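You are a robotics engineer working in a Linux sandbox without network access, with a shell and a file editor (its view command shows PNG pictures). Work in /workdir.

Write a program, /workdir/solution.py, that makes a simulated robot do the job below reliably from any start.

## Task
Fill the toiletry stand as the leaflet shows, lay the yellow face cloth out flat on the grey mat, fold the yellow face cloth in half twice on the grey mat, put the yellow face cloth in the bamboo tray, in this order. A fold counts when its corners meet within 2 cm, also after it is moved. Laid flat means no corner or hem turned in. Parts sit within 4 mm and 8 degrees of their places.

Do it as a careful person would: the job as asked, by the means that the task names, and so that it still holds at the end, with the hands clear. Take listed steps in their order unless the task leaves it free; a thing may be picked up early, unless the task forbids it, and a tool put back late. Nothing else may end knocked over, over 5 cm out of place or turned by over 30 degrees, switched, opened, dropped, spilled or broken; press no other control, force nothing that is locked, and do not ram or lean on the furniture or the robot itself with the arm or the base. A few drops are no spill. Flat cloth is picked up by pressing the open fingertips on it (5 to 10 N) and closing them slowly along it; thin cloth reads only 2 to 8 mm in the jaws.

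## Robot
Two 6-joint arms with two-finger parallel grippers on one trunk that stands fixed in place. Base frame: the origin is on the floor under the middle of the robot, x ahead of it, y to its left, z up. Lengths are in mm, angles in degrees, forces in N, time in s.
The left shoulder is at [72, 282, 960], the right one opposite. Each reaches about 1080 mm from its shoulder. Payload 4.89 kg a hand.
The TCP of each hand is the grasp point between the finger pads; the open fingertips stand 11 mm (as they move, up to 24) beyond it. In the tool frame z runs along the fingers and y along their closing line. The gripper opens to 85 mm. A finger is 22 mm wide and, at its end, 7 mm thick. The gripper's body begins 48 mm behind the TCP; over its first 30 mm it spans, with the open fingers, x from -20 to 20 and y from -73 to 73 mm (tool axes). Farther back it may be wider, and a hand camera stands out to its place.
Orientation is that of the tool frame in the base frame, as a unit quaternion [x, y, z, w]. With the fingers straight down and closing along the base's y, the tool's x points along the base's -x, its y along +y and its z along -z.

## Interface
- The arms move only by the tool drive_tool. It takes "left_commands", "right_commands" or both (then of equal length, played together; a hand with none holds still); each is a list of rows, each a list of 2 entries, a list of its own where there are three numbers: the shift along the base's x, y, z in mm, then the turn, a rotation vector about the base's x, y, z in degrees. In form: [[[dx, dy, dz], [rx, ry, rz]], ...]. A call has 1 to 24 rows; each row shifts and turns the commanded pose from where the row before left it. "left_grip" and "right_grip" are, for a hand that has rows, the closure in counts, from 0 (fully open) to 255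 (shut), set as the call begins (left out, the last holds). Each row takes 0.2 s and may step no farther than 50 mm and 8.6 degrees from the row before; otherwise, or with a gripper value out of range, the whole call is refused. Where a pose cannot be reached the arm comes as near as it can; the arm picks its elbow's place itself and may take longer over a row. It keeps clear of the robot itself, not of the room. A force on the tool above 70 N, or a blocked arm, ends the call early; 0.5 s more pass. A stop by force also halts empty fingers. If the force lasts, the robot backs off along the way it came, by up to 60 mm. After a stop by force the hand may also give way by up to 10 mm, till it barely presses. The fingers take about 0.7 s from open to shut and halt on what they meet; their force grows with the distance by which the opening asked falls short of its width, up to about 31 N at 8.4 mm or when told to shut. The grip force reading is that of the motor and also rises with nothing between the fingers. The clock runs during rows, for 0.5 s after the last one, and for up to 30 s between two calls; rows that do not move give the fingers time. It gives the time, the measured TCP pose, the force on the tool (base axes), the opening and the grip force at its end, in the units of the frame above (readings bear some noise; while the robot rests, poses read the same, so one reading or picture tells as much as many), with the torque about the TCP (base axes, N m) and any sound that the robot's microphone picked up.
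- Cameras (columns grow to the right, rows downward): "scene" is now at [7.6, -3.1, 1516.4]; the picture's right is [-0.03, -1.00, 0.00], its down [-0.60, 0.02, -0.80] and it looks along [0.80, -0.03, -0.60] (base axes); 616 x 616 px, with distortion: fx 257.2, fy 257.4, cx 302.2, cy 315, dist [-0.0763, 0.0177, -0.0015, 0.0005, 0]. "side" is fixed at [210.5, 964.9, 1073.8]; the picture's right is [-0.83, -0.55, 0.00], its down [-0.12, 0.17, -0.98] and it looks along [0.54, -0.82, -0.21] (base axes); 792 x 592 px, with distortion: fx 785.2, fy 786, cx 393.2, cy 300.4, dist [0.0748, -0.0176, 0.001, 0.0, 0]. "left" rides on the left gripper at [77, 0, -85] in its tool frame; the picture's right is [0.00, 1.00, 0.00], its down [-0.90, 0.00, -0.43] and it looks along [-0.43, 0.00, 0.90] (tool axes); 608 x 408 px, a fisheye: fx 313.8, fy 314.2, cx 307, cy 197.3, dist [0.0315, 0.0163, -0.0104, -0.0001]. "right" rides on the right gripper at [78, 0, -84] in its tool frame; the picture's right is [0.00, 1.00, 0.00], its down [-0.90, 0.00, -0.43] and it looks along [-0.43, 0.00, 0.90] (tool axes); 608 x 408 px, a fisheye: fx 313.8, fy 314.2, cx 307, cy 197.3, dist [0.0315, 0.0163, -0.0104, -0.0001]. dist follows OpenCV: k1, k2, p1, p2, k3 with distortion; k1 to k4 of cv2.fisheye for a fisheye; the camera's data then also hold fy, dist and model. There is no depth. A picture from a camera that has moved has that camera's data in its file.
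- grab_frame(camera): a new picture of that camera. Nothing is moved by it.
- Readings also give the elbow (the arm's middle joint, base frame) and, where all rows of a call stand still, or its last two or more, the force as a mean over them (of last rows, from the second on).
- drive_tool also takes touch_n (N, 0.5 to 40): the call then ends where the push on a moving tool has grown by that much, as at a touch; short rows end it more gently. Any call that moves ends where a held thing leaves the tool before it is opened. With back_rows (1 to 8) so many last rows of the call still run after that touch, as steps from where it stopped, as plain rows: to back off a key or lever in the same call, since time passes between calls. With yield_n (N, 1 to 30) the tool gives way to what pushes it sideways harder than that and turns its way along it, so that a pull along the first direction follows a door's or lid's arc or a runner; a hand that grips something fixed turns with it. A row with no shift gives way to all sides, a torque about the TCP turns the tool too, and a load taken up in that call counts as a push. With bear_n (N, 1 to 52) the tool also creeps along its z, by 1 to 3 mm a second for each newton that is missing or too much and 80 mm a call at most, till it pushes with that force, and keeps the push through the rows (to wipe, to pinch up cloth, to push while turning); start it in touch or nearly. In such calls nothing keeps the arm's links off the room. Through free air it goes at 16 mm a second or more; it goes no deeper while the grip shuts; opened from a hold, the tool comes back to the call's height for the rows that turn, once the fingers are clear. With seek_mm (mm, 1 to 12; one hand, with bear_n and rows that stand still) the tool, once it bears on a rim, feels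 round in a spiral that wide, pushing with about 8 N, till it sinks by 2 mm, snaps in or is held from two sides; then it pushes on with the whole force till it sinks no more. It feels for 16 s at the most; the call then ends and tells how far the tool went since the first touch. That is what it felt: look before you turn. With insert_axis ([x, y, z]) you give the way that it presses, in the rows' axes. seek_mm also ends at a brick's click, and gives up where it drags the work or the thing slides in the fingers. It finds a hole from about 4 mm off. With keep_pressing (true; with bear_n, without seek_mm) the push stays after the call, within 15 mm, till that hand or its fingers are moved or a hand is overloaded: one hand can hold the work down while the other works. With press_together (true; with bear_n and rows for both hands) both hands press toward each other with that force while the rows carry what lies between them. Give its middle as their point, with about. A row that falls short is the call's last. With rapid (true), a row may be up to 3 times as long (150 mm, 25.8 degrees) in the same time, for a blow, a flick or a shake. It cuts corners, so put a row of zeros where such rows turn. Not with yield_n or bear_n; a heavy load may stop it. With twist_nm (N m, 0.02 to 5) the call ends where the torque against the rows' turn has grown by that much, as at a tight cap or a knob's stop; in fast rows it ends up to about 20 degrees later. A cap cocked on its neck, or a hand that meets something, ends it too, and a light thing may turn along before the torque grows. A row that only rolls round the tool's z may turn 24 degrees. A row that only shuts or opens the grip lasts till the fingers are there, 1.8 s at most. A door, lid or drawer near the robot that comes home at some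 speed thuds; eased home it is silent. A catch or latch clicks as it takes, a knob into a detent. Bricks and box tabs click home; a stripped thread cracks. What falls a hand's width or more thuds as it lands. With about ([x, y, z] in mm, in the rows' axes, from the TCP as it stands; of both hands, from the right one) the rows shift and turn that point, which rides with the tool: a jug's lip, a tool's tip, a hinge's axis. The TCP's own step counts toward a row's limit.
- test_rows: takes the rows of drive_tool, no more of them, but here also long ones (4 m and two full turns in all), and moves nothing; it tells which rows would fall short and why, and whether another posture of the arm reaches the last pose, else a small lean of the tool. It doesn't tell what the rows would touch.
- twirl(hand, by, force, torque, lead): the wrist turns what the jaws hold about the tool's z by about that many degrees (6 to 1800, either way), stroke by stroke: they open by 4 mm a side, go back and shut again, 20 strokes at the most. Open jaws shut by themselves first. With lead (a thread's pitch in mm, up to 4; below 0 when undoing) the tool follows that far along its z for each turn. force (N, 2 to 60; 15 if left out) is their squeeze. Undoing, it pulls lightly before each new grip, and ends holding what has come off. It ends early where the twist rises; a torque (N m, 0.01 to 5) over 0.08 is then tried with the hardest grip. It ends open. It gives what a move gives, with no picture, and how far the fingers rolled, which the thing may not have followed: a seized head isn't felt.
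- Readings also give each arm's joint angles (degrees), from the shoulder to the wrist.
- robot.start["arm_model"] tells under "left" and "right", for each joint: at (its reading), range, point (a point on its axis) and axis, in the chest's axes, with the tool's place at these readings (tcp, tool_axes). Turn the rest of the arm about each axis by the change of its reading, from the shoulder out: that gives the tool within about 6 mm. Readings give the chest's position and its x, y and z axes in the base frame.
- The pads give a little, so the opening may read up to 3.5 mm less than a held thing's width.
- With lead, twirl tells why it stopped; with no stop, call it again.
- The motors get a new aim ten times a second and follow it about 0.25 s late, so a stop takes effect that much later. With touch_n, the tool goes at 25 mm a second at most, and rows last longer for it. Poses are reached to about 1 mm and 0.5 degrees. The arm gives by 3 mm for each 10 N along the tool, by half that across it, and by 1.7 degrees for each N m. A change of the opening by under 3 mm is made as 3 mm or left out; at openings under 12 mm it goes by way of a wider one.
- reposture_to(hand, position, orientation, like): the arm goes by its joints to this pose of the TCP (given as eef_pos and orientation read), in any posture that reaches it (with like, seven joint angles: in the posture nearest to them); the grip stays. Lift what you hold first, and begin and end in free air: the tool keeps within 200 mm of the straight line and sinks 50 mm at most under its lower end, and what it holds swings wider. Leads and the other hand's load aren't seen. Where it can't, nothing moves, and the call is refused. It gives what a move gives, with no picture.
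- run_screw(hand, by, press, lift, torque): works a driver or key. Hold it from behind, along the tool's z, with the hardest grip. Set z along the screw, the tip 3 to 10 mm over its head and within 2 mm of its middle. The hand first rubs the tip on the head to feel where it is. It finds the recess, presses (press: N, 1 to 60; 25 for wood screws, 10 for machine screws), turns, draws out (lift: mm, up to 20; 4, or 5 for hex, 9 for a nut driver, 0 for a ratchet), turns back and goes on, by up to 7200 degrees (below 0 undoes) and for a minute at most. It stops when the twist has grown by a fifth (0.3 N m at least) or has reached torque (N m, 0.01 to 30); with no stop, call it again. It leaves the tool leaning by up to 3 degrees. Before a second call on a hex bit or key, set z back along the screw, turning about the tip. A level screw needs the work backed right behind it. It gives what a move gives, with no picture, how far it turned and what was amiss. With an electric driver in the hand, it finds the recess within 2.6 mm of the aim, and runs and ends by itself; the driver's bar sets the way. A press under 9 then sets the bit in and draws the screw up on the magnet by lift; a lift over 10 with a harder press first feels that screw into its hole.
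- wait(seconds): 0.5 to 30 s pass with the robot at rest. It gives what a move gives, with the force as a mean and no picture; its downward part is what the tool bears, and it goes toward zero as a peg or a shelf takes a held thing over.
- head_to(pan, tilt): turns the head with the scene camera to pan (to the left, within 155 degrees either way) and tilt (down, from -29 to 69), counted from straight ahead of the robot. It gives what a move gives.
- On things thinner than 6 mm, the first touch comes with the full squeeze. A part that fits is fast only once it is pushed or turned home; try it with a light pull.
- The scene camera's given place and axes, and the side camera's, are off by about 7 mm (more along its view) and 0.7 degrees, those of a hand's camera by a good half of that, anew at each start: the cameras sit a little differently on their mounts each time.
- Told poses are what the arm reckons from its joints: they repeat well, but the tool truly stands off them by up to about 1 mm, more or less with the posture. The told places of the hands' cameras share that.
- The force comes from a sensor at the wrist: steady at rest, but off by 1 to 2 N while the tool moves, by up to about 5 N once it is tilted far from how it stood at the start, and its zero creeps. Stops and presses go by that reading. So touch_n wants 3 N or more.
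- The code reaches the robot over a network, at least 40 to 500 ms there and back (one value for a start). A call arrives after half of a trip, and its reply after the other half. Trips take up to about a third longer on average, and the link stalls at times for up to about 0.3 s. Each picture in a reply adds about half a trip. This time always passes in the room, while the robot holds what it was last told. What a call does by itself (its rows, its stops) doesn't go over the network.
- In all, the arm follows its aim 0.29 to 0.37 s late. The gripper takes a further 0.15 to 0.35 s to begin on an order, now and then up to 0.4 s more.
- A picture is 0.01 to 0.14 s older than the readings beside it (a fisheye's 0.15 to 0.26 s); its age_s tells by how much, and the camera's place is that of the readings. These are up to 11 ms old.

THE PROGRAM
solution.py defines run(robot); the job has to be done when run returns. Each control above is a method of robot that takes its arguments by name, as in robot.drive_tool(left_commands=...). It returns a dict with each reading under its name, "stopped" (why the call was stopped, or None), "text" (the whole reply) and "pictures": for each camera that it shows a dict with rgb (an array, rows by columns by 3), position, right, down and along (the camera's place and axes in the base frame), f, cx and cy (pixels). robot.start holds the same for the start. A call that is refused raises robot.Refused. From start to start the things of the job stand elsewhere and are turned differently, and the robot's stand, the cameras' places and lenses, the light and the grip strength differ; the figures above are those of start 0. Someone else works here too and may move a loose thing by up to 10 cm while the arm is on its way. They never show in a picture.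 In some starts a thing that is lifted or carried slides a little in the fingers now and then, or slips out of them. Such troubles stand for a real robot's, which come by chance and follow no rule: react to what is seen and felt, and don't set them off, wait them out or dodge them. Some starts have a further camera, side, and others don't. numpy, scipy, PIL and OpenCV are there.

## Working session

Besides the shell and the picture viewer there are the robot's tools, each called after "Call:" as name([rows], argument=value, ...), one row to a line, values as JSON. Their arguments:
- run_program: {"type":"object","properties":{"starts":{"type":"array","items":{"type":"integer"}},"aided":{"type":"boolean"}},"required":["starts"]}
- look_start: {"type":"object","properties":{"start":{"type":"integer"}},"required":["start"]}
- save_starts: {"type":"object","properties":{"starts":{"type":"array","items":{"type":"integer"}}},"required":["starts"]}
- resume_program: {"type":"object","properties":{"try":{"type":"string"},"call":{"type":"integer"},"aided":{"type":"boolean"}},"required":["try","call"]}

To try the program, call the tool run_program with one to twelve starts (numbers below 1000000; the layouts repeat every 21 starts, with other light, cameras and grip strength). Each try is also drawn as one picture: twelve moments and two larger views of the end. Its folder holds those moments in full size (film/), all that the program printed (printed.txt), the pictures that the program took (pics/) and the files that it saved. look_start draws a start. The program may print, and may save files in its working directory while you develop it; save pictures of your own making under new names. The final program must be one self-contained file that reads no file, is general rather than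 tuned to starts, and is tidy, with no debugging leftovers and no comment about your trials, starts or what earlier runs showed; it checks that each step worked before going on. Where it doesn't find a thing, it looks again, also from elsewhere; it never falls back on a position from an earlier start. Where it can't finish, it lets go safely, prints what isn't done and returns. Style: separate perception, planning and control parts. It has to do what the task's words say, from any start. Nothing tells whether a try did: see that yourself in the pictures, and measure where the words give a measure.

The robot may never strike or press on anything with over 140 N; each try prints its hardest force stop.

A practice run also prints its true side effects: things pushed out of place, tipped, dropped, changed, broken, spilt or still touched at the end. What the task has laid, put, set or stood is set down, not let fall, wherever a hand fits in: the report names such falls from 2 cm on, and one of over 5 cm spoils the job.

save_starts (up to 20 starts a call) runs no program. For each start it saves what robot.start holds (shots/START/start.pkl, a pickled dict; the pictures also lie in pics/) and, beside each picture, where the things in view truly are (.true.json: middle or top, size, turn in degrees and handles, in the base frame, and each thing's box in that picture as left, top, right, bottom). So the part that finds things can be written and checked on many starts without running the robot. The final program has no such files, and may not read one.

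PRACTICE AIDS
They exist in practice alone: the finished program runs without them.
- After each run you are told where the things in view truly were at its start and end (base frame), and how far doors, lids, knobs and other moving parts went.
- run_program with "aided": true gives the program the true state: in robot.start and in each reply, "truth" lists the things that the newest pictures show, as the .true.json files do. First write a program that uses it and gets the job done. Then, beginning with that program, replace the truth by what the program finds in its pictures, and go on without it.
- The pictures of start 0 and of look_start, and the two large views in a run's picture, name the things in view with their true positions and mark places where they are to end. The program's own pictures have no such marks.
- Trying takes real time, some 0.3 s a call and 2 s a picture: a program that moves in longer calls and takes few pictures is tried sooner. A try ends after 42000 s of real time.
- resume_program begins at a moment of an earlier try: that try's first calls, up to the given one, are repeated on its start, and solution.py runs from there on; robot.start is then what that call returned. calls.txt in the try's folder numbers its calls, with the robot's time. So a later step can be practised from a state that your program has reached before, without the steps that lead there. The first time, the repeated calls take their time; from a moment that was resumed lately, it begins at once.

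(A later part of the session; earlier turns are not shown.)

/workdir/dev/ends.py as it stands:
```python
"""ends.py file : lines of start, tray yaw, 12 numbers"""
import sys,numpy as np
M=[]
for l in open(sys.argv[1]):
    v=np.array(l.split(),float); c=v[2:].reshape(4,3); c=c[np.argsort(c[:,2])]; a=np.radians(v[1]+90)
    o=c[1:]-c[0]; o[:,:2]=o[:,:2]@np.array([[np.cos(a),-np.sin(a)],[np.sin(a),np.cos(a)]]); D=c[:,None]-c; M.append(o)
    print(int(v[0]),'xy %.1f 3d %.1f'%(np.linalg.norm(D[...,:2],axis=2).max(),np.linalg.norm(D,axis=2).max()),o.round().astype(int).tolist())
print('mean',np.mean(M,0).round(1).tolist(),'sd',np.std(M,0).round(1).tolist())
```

```bash
cd /workdir/dev/src_bak10; cat 40_control.py 50_job.py 54_cloth.py 60_run.py
```

```text
# ======================================================================================================
# Control
# ======================================================================================================

STILL = [[0, 0, 0], [0, 0, 0]]
LONGEST_CALL, LONGEST_TURN = 24, 7.0


def grip_counts(opening):
    return int(np.clip(round(255 * (1 - opening / FULL_OPENING)), 0, 255))


def rows_along(hand, start, goal, count):
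    """The drive rows that take a hand to the goal in so many steps, and the pose where they end."""
    poses = [start] + [within_reach(hand, start.toward(goal, i / count)) for i in range(1, count + 1)]
    return [[(b.pos - a.pos).tolist(), (b.rotation * a.rotation.inv()).as_rotvec(degrees=True).tolist()]
            for a, b in zip(poses, poses[1:])], poses[-1]


class Arms:
    """Moves both arms and takes pictures with their cameras."""

    def __init__(self, robot):
        self.robot, self.state = robot, robot.start
        self.mount = {hand: np.zeros_like(MOUNT_SPREAD) for hand in HANDS}
        self.white, self.mat = {hand: np.ones(3) for hand in HANDS}, None

    def pose(self, hand):
        pos = self.state[hand + "_eef_pos"]
        return Pose.from_reading(pos, self.state[hand + "_orientation"], bearing(outward_from(hand, pos)))

    def opening(self, hand):
        return self.state[hand + "_grip_width"]

    def is_gripping(self, hand):
        return self.state[hand + "_gripper_force"] > 5 and self.opening(hand) > 1.5

    def force(self, hand):
        return np.array(self.state[hand + "_ft_force"])

    def look(self, hand):
        picture = self.robot.grab_frame(camera=hand)["pictures"][hand]
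        return View(picture, self.pose(hand), self.opening(hand), self.mount[hand], self.white[hand], self.mat)

    def _drive(self, rows, openings, options):
        """Send the rows, in several calls if they are many. Gives why they were stopped, or None."""
        grips = {hand + "_grip": grip_counts(opening) for hand, opening in (openings or {}).items()}
        for first in range(0, len(next(iter(rows.values()))), LONGEST_CALL):
            commands = {hand + "_commands": rows[hand][first:first + LONGEST_CALL] for hand in rows}
            self.state = self.robot.drive_tool(**commands, **grips, **options)
            grips = {}
            if self.state["stopped"]:
                break
        return self.state["stopped"]

    def move(self, ways, openings=None, step=45.0, settle=0, **options):
        """Take hands through their lists of poses, in time with each other.
        Gives why they did not get to the end, or None."""
        rows, last = {hand: [] for hand in ways}, {hand: self.pose(hand) for hand in ways}
        for goals in zip(*ways.values()):
            count = max(int(norm(goal.pos - last[hand].pos) / step) + 1 for hand, goal in zip(ways, goals))
            while True:
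                legs = {hand: rows_along(hand, last[hand], goal, count) for hand, goal in zip(ways, goals)}
                turn = max(norm(row[1]) for leg, _ in legs.values() for row in leg)
                if turn <= LONGEST_TURN:
                    break
                count = int(count * turn / LONGEST_TURN) + 1
            for hand, (leg, end) in legs.items():
                rows[hand] += leg
                last[hand] = end
        stopped = self._drive({hand: rows[hand] + [STILL] * settle for hand in ways}, openings, options)
        if not stopped and any(norm(self.pose(hand).pos - last[hand].pos) > 12 for hand in ways):
            return "fell short"
        return stopped

    def go(self, hand, *poses, opening=None, **options):
        return self.move({hand: poses}, None if opening is None else {hand: opening}, **options)

    def set_opening(self, hands, opening, rows=1, **options):
        return self._drive({hand: [STILL] * rows for hand in hands}, {hand: opening for hand in hands}, options)

    def bear(self, hands, force, rows=3, **options):
        return self._drive({hand: [STILL] * rows for hand in hands}, None, dict(options, bear_n=force))

    def travel(self, goals, height, opening=None):
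        """Take hands to poses: straight up to a height, across, and straight down; then let them come to rest."""
        ways = {}
        for hand, goal in goals.items():
            start = self.pose(hand)
            level = height if norm(goal.pos[:2] - start.pos[:2]) > 15 or abs(goal.yaw - start.yaw) > 10 else 0
            ways[hand] = [pose.up(max(0, level - pose.pos[2])) for pose in (start, goal)] + [goal]
        return self.move(ways, None if opening is None else dict.fromkeys(goals, opening), settle=2)


# ======================================================================================================
# The job
# ======================================================================================================

def parking_pose(hand):
    return Pose([500, 480 * SIDE[hand], USUAL_TABLE_HEIGHT + 360])


class Workplace:
    """The arms with their cameras calibrated, the mat from which all searches start, and the table's edge."""

    def __init__(self, arms):
        self.arms = arms
        self.mat = self._locate_mat()
        views = {hand: self._look_round_mat(hand) for hand in HANDS}
        self.mat, arms.mount = calibrate(views, self.mat)
        arms.white, arms.mat = {hand: table_colour(views[hand], self.mat) for hand in HANDS}, self.mat
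        self.table_z = self.mat.z - MAT_THICKNESS
        for hand in HANDS:
            for view in views[hand]:
                view.white = arms.white[hand]
        self.edge = find_table_edge(views["left"] + views["right"], self.mat)

    def above_mat(self, x, y, height, yaw=0.0, lean=(0.0, 0.0)):
        return Pose(at_height(self.mat.centre + [x, y], self.mat.z + height), yaw, lean)

    def level_at(self, point):
        """The height of the mat or the table under a point."""
        return self.mat.z if self.mat.outside_by(point) < 0 else self.table_z

    def region(self, x, y, size):
        """A piece of the table, counted from the mat's middle."""
        return Rect(self.mat.centre + [x, y], 0.0, np.array(size, float), self.table_z)

    def _locate_mat(self):
        height = USUAL_TABLE_HEIGHT + 390
        self.arms.travel({"right": parking_pose("right")}, height - 30)
        for x, y in ((660, 60), (660, 220), (660, -100), (560, 60), (760, 60)):
            self.arms.travel({"left": Pose([x, y, height], 0, (6, 0))}, height - 30, FULL_OPENING)
            mat = find_mat(self.arms.look("left"))
            if mat:
                return mat
        raise Trouble("the grey mat is not to be seen")

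    def _look_round_mat(self, hand):
        side, views = SIDE[hand], []
        for x, y, height, yaw, lean in ((-110, 10, 375, 0, 6), (-100, 0, 190, 0, 0), (-20, -50, 250, 90, 0),
                                        (-60, 60, 220, -45, 25), (0, 100, 330, -90, 0), (30, 50, 220, -150, 0)):
            pose = self.above_mat(x, side * y, height, side * yaw, lean * heading(side * yaw))
            self.arms.go(hand, pose, opening=FULL_OPENING, settle=2)
            views.append(self.arms.look(hand))
        self.arms.go(hand, self.above_mat(-180, 350 * side, 350), parking_pose(hand))
        return views


class ClothJob:
    """Spreads the cloth on the mat, folds it twice and lays it in the tray."""

    MOST_STEPS = 170
    WIDEST_GAP = 20.0                # between a fold's corners
    SHORTFALL = (10.0, 16.5)         # the most by which the first fold's upper layer may end short: ahead, sideways
    MARGIN = 3.0                     # kept to these limits for the camera's error; it shrinks as the steps run out
    PRESS = 7.0
    EMPTY, FOUR_LAYERS = 1.5, 7.0    # the least that the jaws read with one layer and with four

    def __init__(self, place, bodies, stand):
        self.place, self.arms, self.mat = place, place.arms, place.mat
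        self.bodies, self.stand, self.tray = bodies, stand, None
        self.safe_height = place.table_z + 170
        self.spent = 0.0                          # the share of the steps that is used up
        self.shunned, self.stretchings = [], 0    # places not to pinch again at once; stretchings in a row

    @property
    def around(self):
        return Surroundings(self.mat, self.place.edge, self.bodies, [self.stand] + walls_of(self.tray))

    @property
    def margin(self):
        return np.interp(self.spent, [0.15, 0.6], [self.MARGIN, 0])

    def run(self):
        """Look at the cloth and do the step that is due, till it lies folded in the tray."""
        self.locate_tray()
        folds = 0
        for step in range(self.MOST_STEPS):
            self.spent = step / self.MOST_STEPS
            cloth = self.locate_cloth(layers=2 ** folds)
            if folds == 2 and self.is_folded_twice(cloth, -self.mat.axes.sum(0)):
                if self.take_to_tray(cloth):
                    return
                folds = 0
            elif folds and self.is_folded_once(cloth):
                folds = 1 + self.fold(cloth, plan_second_fold(cloth, self.around), 30)
            elif judge_flat(cloth, self.mat):
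                self.shunned, self.stretchings = [], 0
                folds = int(self.fold(cloth, plan_first_fold(cloth, self.around), 25))
            else:
                folds = 0
                self.spread(cloth)
        raise Trouble("the cloth does not stay flat or folded")

    # Looking

    def aside(self, hand):
        return self.place.above_mat(-200, 430 * SIDE[hand], 300)

    def stand_aside(self, hands):
        for hand in hands:
            if norm(self.arms.pose(hand).pos - self.aside(hand).pos) > 20:
                self.arms.travel({hand: self.aside(hand)}, self.safe_height)

    def view_from(self, hand, pose):
        """A picture from a pose, with the other hand out of the way."""
        self.arms.travel({hand: pose, OTHER[hand]: self.aside(OTHER[hand])}, self.safe_height, FULL_OPENING)
        return self.arms.look(hand)

    def locate_tray(self):
        for lookout in ((-60, -330, 360), (-120, -300, 300), (-40, -420, 360), (0, -240, 360), (-120, -450, 300)):
            view = self.view_from("right", self.place.above_mat(*lookout))
            self.tray = find_tray(view, self.place.region(0, -350, (700, 700)))
            if self.tray:
                return
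        raise Trouble("the tray is not to be seen")

    def over_mat(self):
        return self.place.above_mat(-110, 10, 375, 0, (6, 0))

    def locate_cloth(self, layers):
        """The cloth: on the mat, or else wherever it lies."""
        z = self.mat.z + CLOTH_THICKNESS * (layers - 0.4)
        cloth = find_cloth(self.view_from("left", self.over_mat()), z)
        if cloth and cloth.is_whole and self.mat.outside_by(cloth.centre) < 0:
            return cloth
        for lookout in ((40, -330, 330), (-170, -330, 360), (40, -100, 360), (-40, -520, 360), (-170, 100, 360)):
            cloth = cloth or find_cloth(self.view_from("right", self.place.above_mat(*lookout)), z)
        if cloth is None:
            raise Trouble("the cloth is not to be seen")
        for _ in range(3):
            hand = "left" if cloth.centre[1] > 0 else "right"
            cloth = find_cloth(self.view_from(hand, Pose(at_height(cloth.centre - [70, 0], z + 330))), z) or cloth
            if cloth.is_whole:
                break
        return cloth

    def ends_at(self, hand, cloth, direction):
        """Where the layers end at the corner that lies farthest in a direction, seen from close above."""
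        corner, after, _, before = cloth.corners_from(direction)
        inward = unit(unit(after - corner) + unit(before - corner))
        return find_layer_ends(self.view_from(hand, plan_close_look(corner, inward, cloth.z)), corner, inward, cloth.z)

    def is_folded_once(self, cloth):
        """An upper layer that falls short is refused early, since the second fold would hide its corners.
        The near side's length tells of a lower corner that the upper layer overshoots and hides."""
        def meets(hand):
            outward = self.mat.axes * [[-1], [SIDE[hand]]]
            ends = self.ends_at(hand, cloth, outward.sum(0))
            return (judge_meeting(ends, self.WIDEST_GAP)
                    and ((ends - ends[0]) @ outward.T + self.margin < self.SHORTFALL).all())

        return judge_folded(cloth, 2, 1) and cloth.sides[1] < CLOTH_SIDE + 14 and all(map(meets, HANDS))

    def is_folded_twice(self, cloth, toward_loose_corner):
        return (judge_folded(cloth, 2, 2)
                and judge_meeting(self.ends_at("right", cloth, toward_loose_corner), self.WIDEST_GAP - self.margin))

    def lies_in_tray(self, toward_loose_corner):
        self.locate_tray()
        view = self.view_from("right", Pose(at_height(self.tray.centre - [50, 0], self.tray.z + 185)))
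        cloth = find_cloth(view, self.tray.z - 5)
        return (cloth is not None and self.tray.outside_by(cloth.outline).max() < 0
                and self.is_folded_twice(cloth, toward_loose_corner))

    # Handling

    def holding(self, hands):
        return [hand for hand in hands if self.EMPTY < self.arms.opening(hand) < 30]

    def pinch(self, pinch, cloth):
        """Press the open fingertips on the cloth and close them along it. Says whether all hold cloth."""
        hands = list(pinch.poses)
        self.stand_aside([hand for hand in HANDS if hand not in hands + self.holding(HANDS)])
        above = {hand: pose.up(45) for hand, pose in pinch.poses.items()}
        if self.arms.travel(above, self.safe_height, pinch.opening) or not judge_unmoved(self.arms.look(hands[0]), cloth):
            return False
        down = {hand: [pose] for hand, pose in pinch.poses.items()}
        if self.arms.move(down, step=5, touch_n=self.PRESS) == "fell short":
            return False
        for _ in range(4):
            self.arms.bear(hands, self.PRESS)
            if all(self.arms.force(hand)[2] > 0.6 * self.PRESS for hand in hands):
                break
        for opening in pinch.gathering:
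            self.arms.move({hand: [self.arms.pose(hand).moved(pinch.advance)] for hand in hands},
                           dict.fromkeys(hands, opening), settle=1, bear_n=self.PRESS)
        self.arms.set_opening(hands, 0)
        self.arms.move({hand: [self.arms.pose(hand).up(14)] for hand in hands}, step=7, settle=1)
        return self.holding(hands) == hands

    def lead(self, ways, step=22):
        """Move hands that hold the cloth. Says whether they got there and still hold it."""
        return not self.arms.move(ways, step=step, settle=1) and self.holding(ways) == list(ways)

    def release(self, hands, opening=40):
        """Open the fingers and draw them out of the cloth, backward along their length and up."""
        self.arms.set_opening(hands, opening)
        ways = {}
        for hand in hands:
            pose = self.arms.pose(hand)
            back = at_height(-pose.axes[:2, 2], 0)
            ways[hand] = [pose.moved(30 * back).up(25), pose.moved(60 * back).up(120)]
        self.arms.move(ways, step=20)

    def give_up_hold(self):
        """Let go of the cloth; if it hangs from a hand or is held beside the mat, first lay it on the mat."""
        hands = self.holding(HANDS)
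        places = [tips_of(self.arms.pose(hand)) for hand in hands]
        if any(place[2] > self.mat.z + 70 or self.mat.outside_by(place) > 0 for place in places):
            hand = hands[-1]
            self.release([OTHER[hand]])
            self.stand_aside([OTHER[hand]])
            pose = self.arms.pose(hand)
            way = [self.place.above_mat(x, SIDE[hand] * y, height, pose.yaw)
                   for x, y, height in ((50, -40, 400), (-100, 100, 55))]
            self.arms.go(hand, pose.at(at_height(pose.pos, self.mat.z + 400)), *way, step=25)
            self.release([hand])
        else:
            self.release(HANDS)

    # The steps

    def spread(self, cloth):
        """Lift the cloth and lay it on the mat flatter than it was: by two corners if they show, else by a tip."""
        pinch = plan_corner_pair(cloth, self.around, self.shunned) if self.stretchings < 3 else None
        tip, tip_pinch = plan_first_tip(cloth, self.around, self.shunned) or (None, None)
        self.stretchings = self.stretchings + 1 if pinch else 0
        if pinch:
            done = self.pinch(pinch, cloth) and self.stretch(away=True)
        elif tip:
            pinch = tip_pinch
            done = self.pinch(pinch, cloth) and self.unfurl(tip)
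        else:
            pinch = plan_middle_pinch(cloth, self.around)
            if pinch is None:
                raise Trouble("the cloth lies where the hands cannot pinch it")
            done = self.pinch(pinch, cloth) and self.lead({hand: [pose.up(100)] for hand, pose in pinch.poses.items()})
        if done:
            self.shunned = [tips_of(self.arms.pose(hand))[:2] for hand in self.holding(HANDS)]
        else:
            self.shunned = self.shunned[-4:] + [tips_of(pose)[:2] for pose in pinch.poses.values()]
        self.give_up_hold()

    def stretch(self, away):
        """Let the cloth hang between both hands and lay it on the mat."""
        def poses():
            return {hand: self.arms.pose(hand) for hand in HANDS}

        if not self.lead(plan_stretching(poses(), self.mat, away)[0], 30):
            return False
        slack = CLOTH_SIDE - 2 * FROM_SIDE + 6 - norm(tips_of(poses()["left"]) - tips_of(poses()["right"]))
        if slack > 0:
            apart = {hand: [pose.moved([0, SIDE[hand] * slack / 2, 0])] for hand, pose in poses().items()}
            self.arms.move(apart, step=1.5, touch_n=3)
        return self.lead(plan_stretching(poses(), self.mat, away)[1], 25)

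    def unfurl(self, tip):
        """Draw the cloth out across the mat by one tip; then take it by a second one too, and stretch it."""
        hanging, laying = plan_unfurling(self.arms.pose("right"), tip, self.mat, self.tray)
        if not (self.lead({"right": hanging}, 35) and self.lead({"right": laying}, 25)):
            return False
        self.arms.travel({"left": self.over_mat()}, self.safe_height, FULL_OPENING)
        cloth = find_cloth(self.arms.look("left"), self.mat.z + 3)
        pinch = cloth and plan_second_tip(cloth, self.arms.pose("right").pos[:2], self.around)
        return pinch is None or self.pinch(pinch, cloth) and self.stretch(away=False)

    def fold(self, cloth, plan, opening):
        """Carry a fold out and open the fingers so far. Says whether they took the cloth all the way."""
        if plan is None:
            self.spread(cloth)
            return False
        pinch, ways = plan
        if not (self.pinch(pinch, cloth) and self.lead(ways, 20)):
            self.give_up_hold()
            return False
        self.release(list(ways), opening)
        return True

    def push(self, way):
        """Set the open fingertips down behind the folded cloth and push it over the mat."""
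        self.stand_aside(["left"])
        self.arms.travel({"right": way[0].up(42)}, self.safe_height, FULL_OPENING)
        if not self.arms.go("right", way[0].up(1), step=4, touch_n=4):
            self.arms.go("right", *way, step=7, settle=1)
        pose = self.arms.pose("right")
        pose = pose.moved(at_height(12 * heading(pose.yaw), 3))
        self.arms.go("right", pose, pose.up(60), step=20)

    def grip_at_edge(self, grip):
        """Take the overhanging corner from above and below; the lower finger comes from beneath it, as it may droop.
        Says whether the jaws hold all four layers."""
        before, beneath = (grip.moved(at_height(run * unit(grip.lean), -10)) for run in (-70, 9))
        self.arms.travel({"right": before}, self.safe_height, FULL_OPENING)
        if not self.arms.go("right", beneath, step=5, touch_n=6, settle=1):
            self.arms.set_opening(["right"], 58)
            self.arms.go("right", grip, step=5, settle=1)
            self.arms.set_opening(["right"], 0)
            if self.FOUR_LAYERS < self.arms.opening("right") < 30:
                return True
            self.arms.set_opening(["right"], FULL_OPENING)
        self.arms.go("right", before, step=10)
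        return False

    def pick_folded(self, cloth):
        """Push the corner where all layers end over the table's edge, and take it there. Gives the grip, or None."""
        quarter = cloth.corners_from(-self.mat.axes.sum(0))
        for _ in range(5):
            way = plan_push(quarter, self.around)
            if plan_edge_grip(quarter, self.around) is None:
                self.push(way)
            self.locate_tray()
            view = self.view_from("right", Pose(way[-1].pos + at_height(-70 * heading(way[-1].yaw), 217)))
            cloth = find_cloth(view, self.mat.z + 10)
            if not (cloth and judge_folded(cloth, 2, 2)):
                return None
            quarter = cloth.corners_from(-heading(way[-1].yaw + 45))
            grip = plan_edge_grip(quarter, self.around)
            if grip and self.grip_at_edge(grip):
                return grip
        return None

    def take_to_tray(self, cloth):
        """Lay the folded cloth in the tray. Says whether it lies in there, still folded."""
        grip = self.pick_folded(cloth)
        if grip is None:
            return False
        lifting, laying = plan_carry(grip, self.tray, self.mat)
        if not (self.lead(lifting, 20) and self.lead(laying, 16)):
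            self.give_up_hold()
            return False
        self.arms.set_opening(["right"], 36)
        pose = self.arms.pose("right")
        back = pose.moved(-50 * pose.axes[:, 2])
        self.arms.go("right", back, back.up(80), step=12)
        if self.lies_in_tray(-pose.lean):
            return True
        if self.spent > 0.8:  # too late to begin anew
            raise Trouble("the cloth is laid in the tray, but is not seen to lie well folded there")
        return False


def withdraw(arms):
    """Set down whatever a hand still holds, then take both hands up and back, clear of everything."""
    for hand in HANDS:
        pose = arms.pose(hand)
        if arms.is_gripping(hand):
            arms.go(hand, pose.at(at_height(pose.pos, USUAL_TABLE_HEIGHT + 20)), step=5, touch_n=4)
            arms.set_opening([hand], min(FULL_OPENING, arms.opening(hand) + 25))
            arms.go(hand, arms.pose(hand).up(120), step=25)
    arms.travel({hand: parking_pose(hand) for hand in HANDS}, USUAL_TABLE_HEIGHT + 200, FULL_OPENING)


def run(robot):
    arms = Arms(robot)
    to_do = ["fill the toiletry stand", "lay the cloth flat, fold it twice and put it in the tray"]
    try:
        place = Workplace(arms)
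        stand_job = StandJob(place)
        stand_job.run()
        to_do.pop(0)
        ClothJob(place, stand_job.others(None), stand_job.stand).run()
        print("Done: the stand is filled, and the folded cloth lies in the tray.")
    except (Trouble, robot.Refused) as reason:
        print(f"Stopped: {reason}. Not done: {'; '.join(to_do)}.")
    try:
        withdraw(arms)
    except robot.Refused as reason:
        print(f"The hands are not withdrawn: {reason}")
```

```bash
cd /workdir/dev/src_bak10; cat 24_cloth.py; cd ..; cat e110.txt; python3 ends.py e110.txt; cat tail_h.py; cat tail_g.py; cat last.sh
```

```text
# ------------------------------------------------------------------------------------------------------
# The cloth
# ------------------------------------------------------------------------------------------------------

@dataclass(frozen=True)
class Tip:
    """A pointed place of the cloth's outline: the point, where its two edges would meet, and their directions."""
    index: int
    pos: np.ndarray
    apex: np.ndarray
    edges: np.ndarray

    @property
    def angle(self):
        return (bearing(self.edges[0]) - bearing(self.edges[1])) % 360

    @property
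    def inward(self):
        return unit(self.edges.sum(0))

    @property
    def flaw(self):
        """How unlike a true corner of the cloth it is: under 1 for most of those, over 2 for most folds."""
        return abs(self.angle - 90) / 25 + norm(self.apex - self.pos) / 6


class Cloth:
    """The cloth's outline from above, counter-clockwise with a point every millimetre, and which of
    its points are true edges rather than the border of the picture or of the hand."""

    def __init__(self, outline, seen, z):
        self.outline, self.seen, self.z = outline, seen, z
        self.centre = outline.mean(0)

    @property
    def is_whole(self):
        return bool(self.seen.mean() > 0.98)

    def depth_at(self, point):
        """How far a point lies inside the outline."""
        return cv2.pointPolygonTest(self.outline.astype(np.float32), tuple(map(float, point)), True)

    def stretch(self, first, last):
        """The outline from one index on to another."""
        return self.outline[np.arange(first, first + (last - first) % len(self.outline) + 1) % len(self.outline)]

    def bends(self, legs, bluntest):
        """The indices where the outline turns outward most sharply, measured over legs of a length."""
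        before, after = (np.roll(self.outline, shift, 0) - self.outline for shift in (legs, -legs))
        angles = np.degrees(np.arctan2(cross(after, before), (before * after).sum(1))) % 360
        peaks = (angles < bluntest) & (angles == minimum_filter1d(angles, round(1.4 * legs), mode="wrap"))
        return np.flatnonzero(peaks & minimum_filter1d(self.seen, 2 * legs - 3, mode="wrap"))

    @cached_property
    def tips(self):
        tips = []
        for i in self.bends(22, 150):
            lines = [line_through(self.stretch(i - 39, i - 8)), line_through(self.stretch(i + 8, i + 39))]
            edges = np.array([direction * np.sign(direction @ (middle - self.outline[i])) for middle, direction in lines])
            if 20 < (bearing(edges[0]) - bearing(edges[1])) % 360 < 150:
                apex, near = crossing(*lines), self.stretch(i - 15, i + 15)
                tips.append(Tip(int(i), near[norm(near - apex, axis=1).argmin()], apex, edges))
        return tips

    def bow(self, tip, other):
        """How far the outline strays from the straight line between two tips, on its straighter way round."""
        return min(float(np.abs(cross(self.stretch(a.index, b.index) - a.pos, unit(b.pos - a.pos))).max())
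                   for a, b in ((tip, other), (other, tip)))

    @cached_property
    def corners(self):
        """The four-sided figure that fits the outline: far left, near left, near right, far right."""
        rect = enclosing_rect(self.outline, 0.0)
        corners = []
        for signs in ((1, 1), (-1, 1), (-1, -1), (1, -1)):
            local = rect.to_local(self.outline) / rect.size * signs
            halves = [(local[:, axis] > 0) & (np.abs(local[:, 1 - axis] - 0.22) < 0.17) for axis in (0, 1)]
            if min(half.sum() for half in halves) < 10:
                return rect.corners
            corners.append(crossing(*(line_through(self.outline[half]) for half in halves)))
        return np.array(corners)

    @property
    def corner_points(self):
        """The outline's own corners, in the figure's order: truer than the figure's where the sides bow."""
        diagonals = unit(self.corners - self.centre)
        return self.outline[(self.outline @ diagonals.T).argmax(0)] + CLOTH_THICKNESS / 2 * diagonals

    def corners_from(self, direction):
        """The figure's corners, counter-clockwise from the one that lies farthest in a direction."""
        return np.roll(self.corners, -np.argmax(self.corners @ direction), 0)

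    @property
    def sides(self):
        """The lengths of the figure's sides: left, near, right, far."""
        return norm(self.corners - np.roll(self.corners, -1, 0), axis=1)

    @property
    def size(self):
        """The figure's depth (from near to far) and width."""
        return self.sides.reshape(2, 2).mean(0)

    @property
    def bluntness(self):
        """How far the outline stays from the figure's corners, at the worst."""
        return float(norm(self.corners[:, None] - self.outline, axis=2).min(1).max())

    @property
    def waviness(self):
        """How far the outline strays from the figure's sides, at the worst."""
        return float(np.abs(beyond_hull(self.corners, self.outline)).max())


def find_cloth(view, z):
    """The cloth, taken to lie at a height, or None."""
    plan = Plan(view, view.to_plane(view.centre, z), 480, z)
    clear = plan.of(view.clear) > 0.99
    outlines = plan.outlines(opened(clear & (plan.of(view.unbleached) > CLOTH_YELLOWNESS), 1))
    if not outlines or area_of(outlines[0]) < (CLOTH_SIDE / 4) ** 2:
        return None
    ring = gaussian_filter1d(outlines[0], 1.0, axis=0, mode="wrap")
    ring = np.vstack([ring, ring[:1]])
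    run = np.concatenate([[0], np.cumsum(norm(np.diff(ring, axis=0), axis=1))])
    outline = np.stack([np.interp(np.arange(run[-1]), run, ring[:, axis]) for axis in (0, 1)], -1)
    inland = cv2.erode(clear.astype(np.float32), disc(4), borderValue=0)
    return Cloth(outline, pick(inland, outline - plan.corner) > 0.5, z)
148 -83 670 -501 760 681 -503 757 680 -494 749 670 -491 770
149 -90 638 -387 772 641 -398 759 644 -395 754 641 -383 749
150 -84 673 -394 754 668 -385 750 672 -385 771 672 -400 759
151 -81 660 -401 760 664 -393 766 660 -386 749 663 -398 755
152 -85 662 -483 759 665 -474 768 659 -470 749 661 -482 753
153 -93 634 -388 769 631 -390 749 634 -397 756 639 -399 761
154 -87 651 -423 749 654 -434 754 646 -429 759 649 -422 769
155 -88 651 -410 760 648 -396 766 655 -403 749 651 -407 754
156 -91 628 -528 756 629 -528 761 629 -520 770 626 -517 750
157 -94 644 -311 749 642 -312 774 637 -317 759 648 -322 755
158 -99 628 -403 760 633 -406 754 633 -398 749 634 -399 774
159 -93 661 -418 760 667 -420 755 667 -415 749 661 -400 775
148 xy 16.3 3d 23.5 [[0, -9, 8], [-11, -6, 11], [-10, 4, 21]]
149 xy 15.0 3d 23.5 [[3, -12, 5], [0, -15, 10], [-3, -4, 23]]
150 xy 15.5 3d 21.4 [[4, -9, 4], [2, -15, 9], [4, 0, 21]]
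151 xy 15.0 3d 18.8 [[1, -12, 6], [-2, -15, 11], [3, -8, 17]]
152 xy 13.3 3d 20.3 [[1, -12, 4], [2, -13, 10], [6, -5, 19]]
153 xy 12.1 3d 20.3 [[3, -7, 7], [8, -9, 12], [3, 2, 20]]
154 xy 13.0 3d 20.1 [[2, -11, 5], [-5, -6, 10], [-2, 1, 20]]
155 xy 14.3 3d 19.7 [[-4, -4, 5], [-4, -7, 11], [-7, 7, 17]]
156 xy 11.4 3d 20.4 [[2, -11, 6], [3, -11, 11], [3, -3, 20]]
157 xy 12.1 3d 25.1 [[5, -11, 6], [-7, -6, 10], [-2, -1, 25]]
158 xy 8.0 3d 25.0 [[1, -8, 5], [-4, -6, 11], [1, -1, 25]]
159 xy 20.9 3d 30.6 [[0, -5, 6], [-6, -3, 11], [-7, 15, 26]]
mean [[1.6, -9.3, 5.6], [-1.9, -9.3, 10.6], [-0.9, 0.7, 21.2]] sd [[2.2, 2.7, 1.1], [5.1, 4.1, 0.8], [4.7, 5.7, 2.9]]
import os
START=int(os.getcwd().split('start')[1]); ORDER=None; MODE=['y']
def truth(): return np.array(spy.CUR.truth['yellow face cloth']['own_corners'])
def report(tag,yaw=0):
    c=truth()[ORDER]; d=c-c[0]; d[:,:2]=d[:,:2]@heading(yaw+np.array([0,90])).T; D=c[:,None]-c[None]
    print('R %-7s xy %2.0f 3d %2.0f'%(tag,norm(D[...,:2],axis=2).max(),norm(D,axis=2).max()),d[1:].round().astype(int).tolist(),'z0',int(c[0,2]),'top',int(spy.CUR.truth['yellow face cloth']['top_z']))
def plan_uncurling(quarter, top_corner, mat):
    along, inward = unit(quarter[1] - quarter[0]), unit(quarter[3] - quarter[0]); off=(20,28.5)
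    if MODE[0]=='x': along,inward=inward,along
    if MODE[0]=='d': inward=unit(along+inward); off=(0,31.5)
    pose = tips_at("right", top_corner + off[0] * along + off[1] * inward, mat.z + 17, yaws_closing_along(inward, -20)[0])
    return Pinch({"right": pose}, 40, (30.7, 21.3, 12), at_height(4.7 * inward, 0))
def run(robot):
    global ORDER
    place = Workplace(Arms(robot)); K=spy.CUR.truth
    t=K['toiletry stand']; st=Rect(np.array(t['centre'][:2]),t['yaw']+90,STAND_SIZE,762.)
    self = ClothJob(place, [], st); self.locate_tray(); folds=0; m=self.mat; n=START
    while self.arms.state['t']<720:
        cloth = self.locate_cloth(layers=2 ** folds)
        if folds == 2 and judge_folded(cloth, 2, 2):
            report('fold2'); n+=1
            for MODE[0] in ('yx','dd','yd','dy')[n%4]:
                self.uncurl(cloth); cloth=self.locate_cloth(4); report(' g '+MODE[0])
            if self.arms.state['t']>430:
                ok=self.take_to_tray(cloth); report('tray%d'%ok,self.tray.yaw); break
            folds = 0
        elif folds and judge_folded(cloth, 2, 1):
            folds = 1 + self.fold(cloth, plan_second_fold(cloth, self.around), 30)
        elif judge_flat(cloth, self.mat):
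            c=truth(); f=c[:,:2]-c[:,:2].mean(0); ORDER=[int(np.argmax(f@s)) for s in ((-1,-1),(1,-1),(1,1),(-1,1))]
            print('R flat',ORDER,(c[ORDER,2]-746).astype(int).tolist())
            self.shunned, self.stretchings = [], 0
            folds = int(self.fold(cloth, plan_first_fold(cloth, self.around), 25))
        elif self.arms.state['t']>580: break
        else:
            folds = 0
            self.spread(cloth)
    print('Done')
P=dict(run='089_start1015',steps='t12',relf=25)
ORDER=None
def truth(): return np.array(spy.CUR.truth['yellow face cloth']['own_corners'])
def report(tag,yaw=0):
    c=truth()[ORDER]; d=c-c[0]; d[:,:2]=d[:,:2]@heading(yaw+np.array([0,90])).T; D=c[:,None]-c[None]
    print('R %-7s xy %2.0f 3d %2.0f'%(tag,norm(D[...,:2],axis=2).max(),norm(D,axis=2).max()),d[1:].round().astype(int).tolist(),'z0',int(c[0,2]),'top',int(spy.CUR.truth['yellow face cloth']['top_z']))
def flat(j):
    global ORDER
    cloth=j.locate_cloth(1); c=truth(); f=c[:,:2]-c[:,:2].mean(0)
    ORDER=[int(np.argmax(f@s)) for s in ((-1,-1),(1,-1),(1,1),(-1,1))]
    print('R flat',judge_flat(cloth,j.mat),spy.short(cloth)[6:32],ORDER,(c[ORDER,2]-746).astype(int).tolist(),'at',j.mat.to_local(cloth.centre).round())
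    return cloth
_ps=plan_stretching
def plan_turning(poses, mat, away):
    left, right = (tips_of(poses[hand])[:2] for hand in HANDS)
    span, turn, start = norm(left - right), wrap(90 - bearing(left - right)), mat.to_local((left + right) / 2)
    def way(stations):
        return {hand: [tips_at(hand, mat.to_base([x, y]) + SIDE[hand] * span / 2 * heading(90 - turn * (1 - share)),
                               mat.z + height, np.clip(poses[hand].yaw + share * turn, -135, 135),(lean,0))
                       for x, y, height, share, lean in stations] for hand in HANDS}
    hanging = [(*start, 90, 0,0), (*(start + [20, 0]) / 2, 220, 0.5,0), (60, 0, 310, 1,0), (170, 0, 294, 1,0)]
    laying = [(170, 0, 244, 1,0), (120, 0, 224, 1,10), (-40, 0, 74, 1,30), (-85, 0, 30, 1,30), (-100, 0, 13, 1,30)]
    return way(hanging), way(laying)
def run(robot):
    global plan_stretching
    P.update(spy.variant())
    j=spy.resumed(globals(),robot,P['run']); a=j.arms; m=j.mat
    exec(open('/workdir/dev/extra_g.py').read(),globals())
    cloth=flat(j)
    for s in P['steps']:
        if s=='t':
            FL,NL,NR,FR=cloth.corner_points; plan_stretching=plan_turning
            j.pinch(plan_hem_pinch(FL,FR,unit(NL+NR-FL-FR),j.around),cloth) and j.stretch(False); j.release(HANDS,P['relf']); cloth=flat(j); plan_stretching=_ps
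        elif s=='1':
            j.fold(cloth,plan_first_fold(cloth,j.around),25); cloth=j.locate_cloth(2); c=truth()[ORDER]
            print('R half',(c[1]-c[0]).astype(int).tolist(),(c[2]-c[3]).astype(int).tolist(),(c[:,2]-746).astype(int).tolist())
        elif s=='2':
            j.fold(cloth,plan_second_fold(cloth,j.around),30); cloth=j.locate_cloth(4); report('fold2')
        elif s=='c':
            ok=j.take_to_tray(cloth); report('tray %s'%ok,j.tray.yaw)
        else: cloth=globals()['step_'+s](j,cloth)
cd /workdir/runs; d=$(ls -d 1[1-9]*_* | tail -1); echo $d; grep "VARIANT\|^R \|Error\|line " $d/log.txt | cut -c1-200; date
```

```bash
cd /workdir/runs; for d in $(ls -d 09[1-9]*_start1015 10*_start1015 11[1-4]*_start1015 2>/dev/null); do echo "== $d"; grep "VARIANT\|^R " $d/log.txt | cut -c1-130; done | head -150
```

```text
== 093_start1015
VARIANT {'side': 1}
R fold2   xy 13 3d 27 [[4, -8, 5], [-1, -10, 10], [3, 2, 27]] z0 746 top 778
== 094_start1015
VARIANT {'side': 0, 'tests': [(3, 12, 20, 5), (3, 4, 20, 5)]}
R fold2   xy 13 3d 27 [[4, -8, 5], [-1, -11, 10], [3, 1, 27]] z0 746 top 777
R closed  xy 36 3d 36 [[3, -7, 5], [-1, -9, 10], [4, 27, 13]] z0 746 top 776
R f3 c12  xy 15 3d 21 [[3, -8, 5], [-2, -11, 9], [1, 4, 21]] z0 746 top 777
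R closed  xy 53 3d 53 [[3, -7, 5], [-3, -9, 9], [1, 44, 10]] z0 746 top 776
R f3 c4   xy 19 3d 21 [[3, -7, 5], [-2, -11, 9], [-1, 8, 18]] z0 746 top 777
== 095_start1015
VARIANT {'side': 0, 'tests': [{'close': 4, 'pull': 8}], 'tray': 1}
R fold2   xy 11 3d 26 [[4, -8, 5], [0, -11, 10], [5, -1, 25]] z0 746 top 778
R closed  xy 46 3d 46 [[3, -8, 5], [0, -11, 10], [5, 35, 13]] z0 746 top 779
R opened  xy 15 3d 17 [[4, -8, 3], [0, -12, 9], [-1, 3, 15]] z0 745 top 775
R pulled  xy 12 3d 15 [[4, -8, 3], [1, -12, 8], [-1, -4, 14]] z0 745 top 777
R done    xy 12 3d 23 [[4, -8, 5], [1, -12, 10], [0, -5, 22]] z0 746 top 777
R tray    xy 17 3d 23 [[3, -9, 5], [-5, -9, 10], [-10, 3, 20]] z0 749 top 793
== 096_start1015
VARIANT {'side': 0, 'tests': [{'close': 6, 'pull': 6, 'o': 62, 'inset': 3, 'dx': 14}]}
R fold2   xy 13 3d 28 [[4, -8, 5], [-1, -10, 10], [3, 2, 28]] z0 746 top 778
R closed  xy 35 3d 37 [[1, 16, 5], [-4, 19, 10], [2, 35, 11]] z0 746 top 781
R opened  xy 19 3d 19 [[1, 15, 6], [-5, -3, 4], [2, 2, 16]] z0 746 top 777
R pulled  xy 19 3d 19 [[0, 16, 6], [-5, -2, 4], [2, 2, 18]] z0 746 top 778
R done    xy 18 3d 20 [[-1, 16, 6], [-5, -2, 4], [1, 4, 20]] z0 746 top 783
== 097_start1015
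VARIANT {'side': 0, 'tests': [{'close': 6, 'pull': 6, 'o': 80, 'inset': 3, 'dx': 14}]}
R fold2   xy 11 3d 25 [[4, -8, 5], [-1, -10, 10], [3, 0, 25]] z0 746 top 777
R closed  xy 39 3d 41 [[2, 20, 8], [-2, 21, 13], [3, 39, 13]] z0 746 top 787
R opened  xy 19 3d 21 [[2, 19, 6], [-3, 16, 11], [3, 1, 17]] z0 746 top 786
R pulled  xy 19 3d 21 [[2, 19, 6], [-3, 16, 11], [3, 1, 17]] z0 746 top 786
R done    xy 19 3d 21 [[2, 19, 6], [-4, 15, 11], [3, 0, 16]] z0 746 top 785
== 099_start1015
VARIANT {'side': 0, 'tests': [{'close': 4, 'pull': 0, 'hold': 15, 'see': 1}]}
R fold2   xy 10 3d 26 [[3, -7, 5], [-2, -8, 10], [4, 0, 26]] z0 746 top 778
R closed  xy 46 3d 47 [[4, -7, 6], [-1, -7, 11], [5, 39, 14]] z0 746 top 780
R w 4.0
R opened  xy 20 3d 23 [[4, -8, 3], [-1, -10, 10], [-3, 10, 15]] z0 745 top 776
R done    xy 17 3d 21 [[3, -8, 5], [-1, -10, 10], [-3, 7, 19]] z0 746 top 778
== 100_start1015
VARIANT {'side': 0, 'hold': 20}
R fold2   xy 12 3d 26 [[3, -8, 5], [-1, -10, 10], [3, 1, 26]] z0 746 top 777
== 101_start1015
VARIANT {'side': 0, 'tray': 1}
R fold2   xy 12 3d 27 [[3, -8, 5], [0, -10, 10], [4, 1, 27]] z0 746 top 778
R tray    xy 26 3d 32 [[-1, 16, -8], [-14, 22, -13], [-13, 16, -24]] z0 773 top 782
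== 102_start1015
VARIANT {'side': 0, 'share': 0.62}
R fold2   xy 14 3d 29 [[3, -7, 5], [6, -6, 11], [2, 7, 28]] z0 746 top 779
== 103_start1015
VARIANT {'side': 0, 'squeeze': 13}
R fold2   xy  8 3d 26 [[3, -7, 5], [-1, -5, 10], [3, 1, 26]] z0 746 top 778
== 104_start1015
VARIANT {'side': 0, 'inset': 12, 'goal': 29}
R fold2   xy 13 3d 28 [[3, -6, 5], [1, -12, 10], [6, 0, 27]] z0 746 top 778
== 105_start1015
VARIANT {'side': 0, 'inset': 0, 'goal': 18}
R fold2   xy 16 3d 28 [[3, -7, 6], [-2, -4, 10], [7, 9, 26]] z0 746 top 778
== 106_start1015
VARIANT {'side': 0, 'inset': 3, 'goal': 20, 'lean': 22}
R fold2   xy 194 3d 194 [[3, -7, 6], [2, 3, 12], [-46, 181, 0]] z0 746 top 783
== 107_start1015
VARIANT {'side': 0, 'inset': 6, 'goal': 24, 'lean': 13}
R fold2   xy 24 3d 29 [[3, -7, 6], [-3, 4, 11], [4, 17, 23]] z0 746 top 784
== 108_start1015
VARIANT {'side': 1, 'inset': 0, 'goal': 14, 'peek': 1, 'arc': ((0.16, 30, -6), (0.25, 70, 10), (0.5, 100, 30), (0.8, 75, 50), (0.9
R fold2   xy 16 3d 28 [[4, -7, 6], [-1, -2, 11], [7, 9, 26]] z0 746 top 784
== 109_start1015
VARIANT {'side': 0, 'tray': 1, 'after': [{'pull': 6}, {'pull': 6}, {'pull': 6}]}
R fold2   xy 11 3d 28 [[4, -8, 5], [-2, -9, 10], [3, 1, 28]] z0 746 top 778
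R tray    xy 13 3d 29 [[5, -11, 4], [0, -12, 9], [4, 1, 29]] z0 750 top 779
R p6      xy 12 3d 24 [[4, -11, 4], [-1, -12, 9], [3, -1, 24]] z0 750 top 778
R p6      xy 13 3d 24 [[5, -11, 4], [0, -12, 9], [3, -1, 24]] z0 750 top 778
R p6      xy 13 3d 23 [[5, -11, 4], [0, -12, 9], [3, -1, 23]] z0 750 top 778
== 111_start1015
VARIANT {'steps': 't12c'}
R flat True [280.7 287.3] b3.3 w5.3 wh [3, 2, 1, 0] [0, 0, 0, 0] at [3. 2.]
R flat True [288.6 288. ] b5.3 w4.0 wh [2, 3, 0, 1] [2, 4, 5, 11] at [ 9. -1.]
R half [3, -10, 11] [-7, -10, 3] [1, 12, 8, 5]
R fold2   xy 12 3d 20 [[2, -12, 7], [-3, -7, 13], [2, -4, 19]] z0 746 top 782
R tray True xy 15 3d 18 [[4, -13, 7], [-4, -3, 13], [0, 1, 18]] z0 749 top 778
== 112_start1015
VARIANT {'steps': 'tt12'}
R flat True [280.8 287.9] b4.0 w5.0 wh [3, 2, 1, 0] [0, 0, 0, 0] at [3. 2.]
R flat True [288.5 287.7] b4.9 w4.4 wh [2, 3, 0, 1] [3, 4, 5, 11] at [11. -1.]
R flat True [284.7 286.1] b3.8 w6.1 wh [3, 2, 1, 0] [0, 0, 0, 0] at [20. -8.]
R half [1, -6, 8] [-5, -8, 15] [0, 8, 15, 0]
R fold2   xy 12 3d 21 [[0, -5, 5], [-3, -10, 10], [2, 1, 21]] z0 746 top 777
== 113_start1015
VARIANT {'steps': 'tTt'}
R flat True [280.7 288. ] b3.9 w5.1 wh [3, 2, 1, 0] [0, 0, 0, 0] at [3. 2.]
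R flat True [288.8 287.3] b5.3 w4.7 wh [2, 3, 0, 1] [3, 5, 4, 11] at [10. -0.]
R flat True [286.2 287.5] b4.5 w4.8 wh [3, 2, 1, 0] [0, 0, 0, 2] at [10.  0.]
R flat True [285.7 286.8] b4.3 w4.3 wh [2, 3, 0, 1] [2, 0, 0, 11] at [ 8. -1.]
== 114_start1015
VARIANT {'steps': 'o12gc'}
R flat True [280.7 288. ] b3.9 w5.1 wh [3, 2, 1, 0] [0, 0, 0, 0] at [3. 2.]
R flat True [287.7 287.1] b4.5 w4.4 wh [2, 3, 0, 1] [3, 4, 4, 10] at [ 2. -1.]
R half [4, -4, 4] [16, -8, -4] [0, 4, 6, 10]
R fold2   xy 23 3d 27 [[4, -5, 4], [20, -10, 16], [-1, 0, 11]] z0 746 top 785
R uncurl  xy 26 3d 28 [[4, -4, 4], [21, -11, 14], [-3, -2, 9]] z0 746 top 783
R tray False xy 27 3d 28 [[2, -3, 5], [17, -8, 14], [-7, 6, 8]] z0 749 top 785
```

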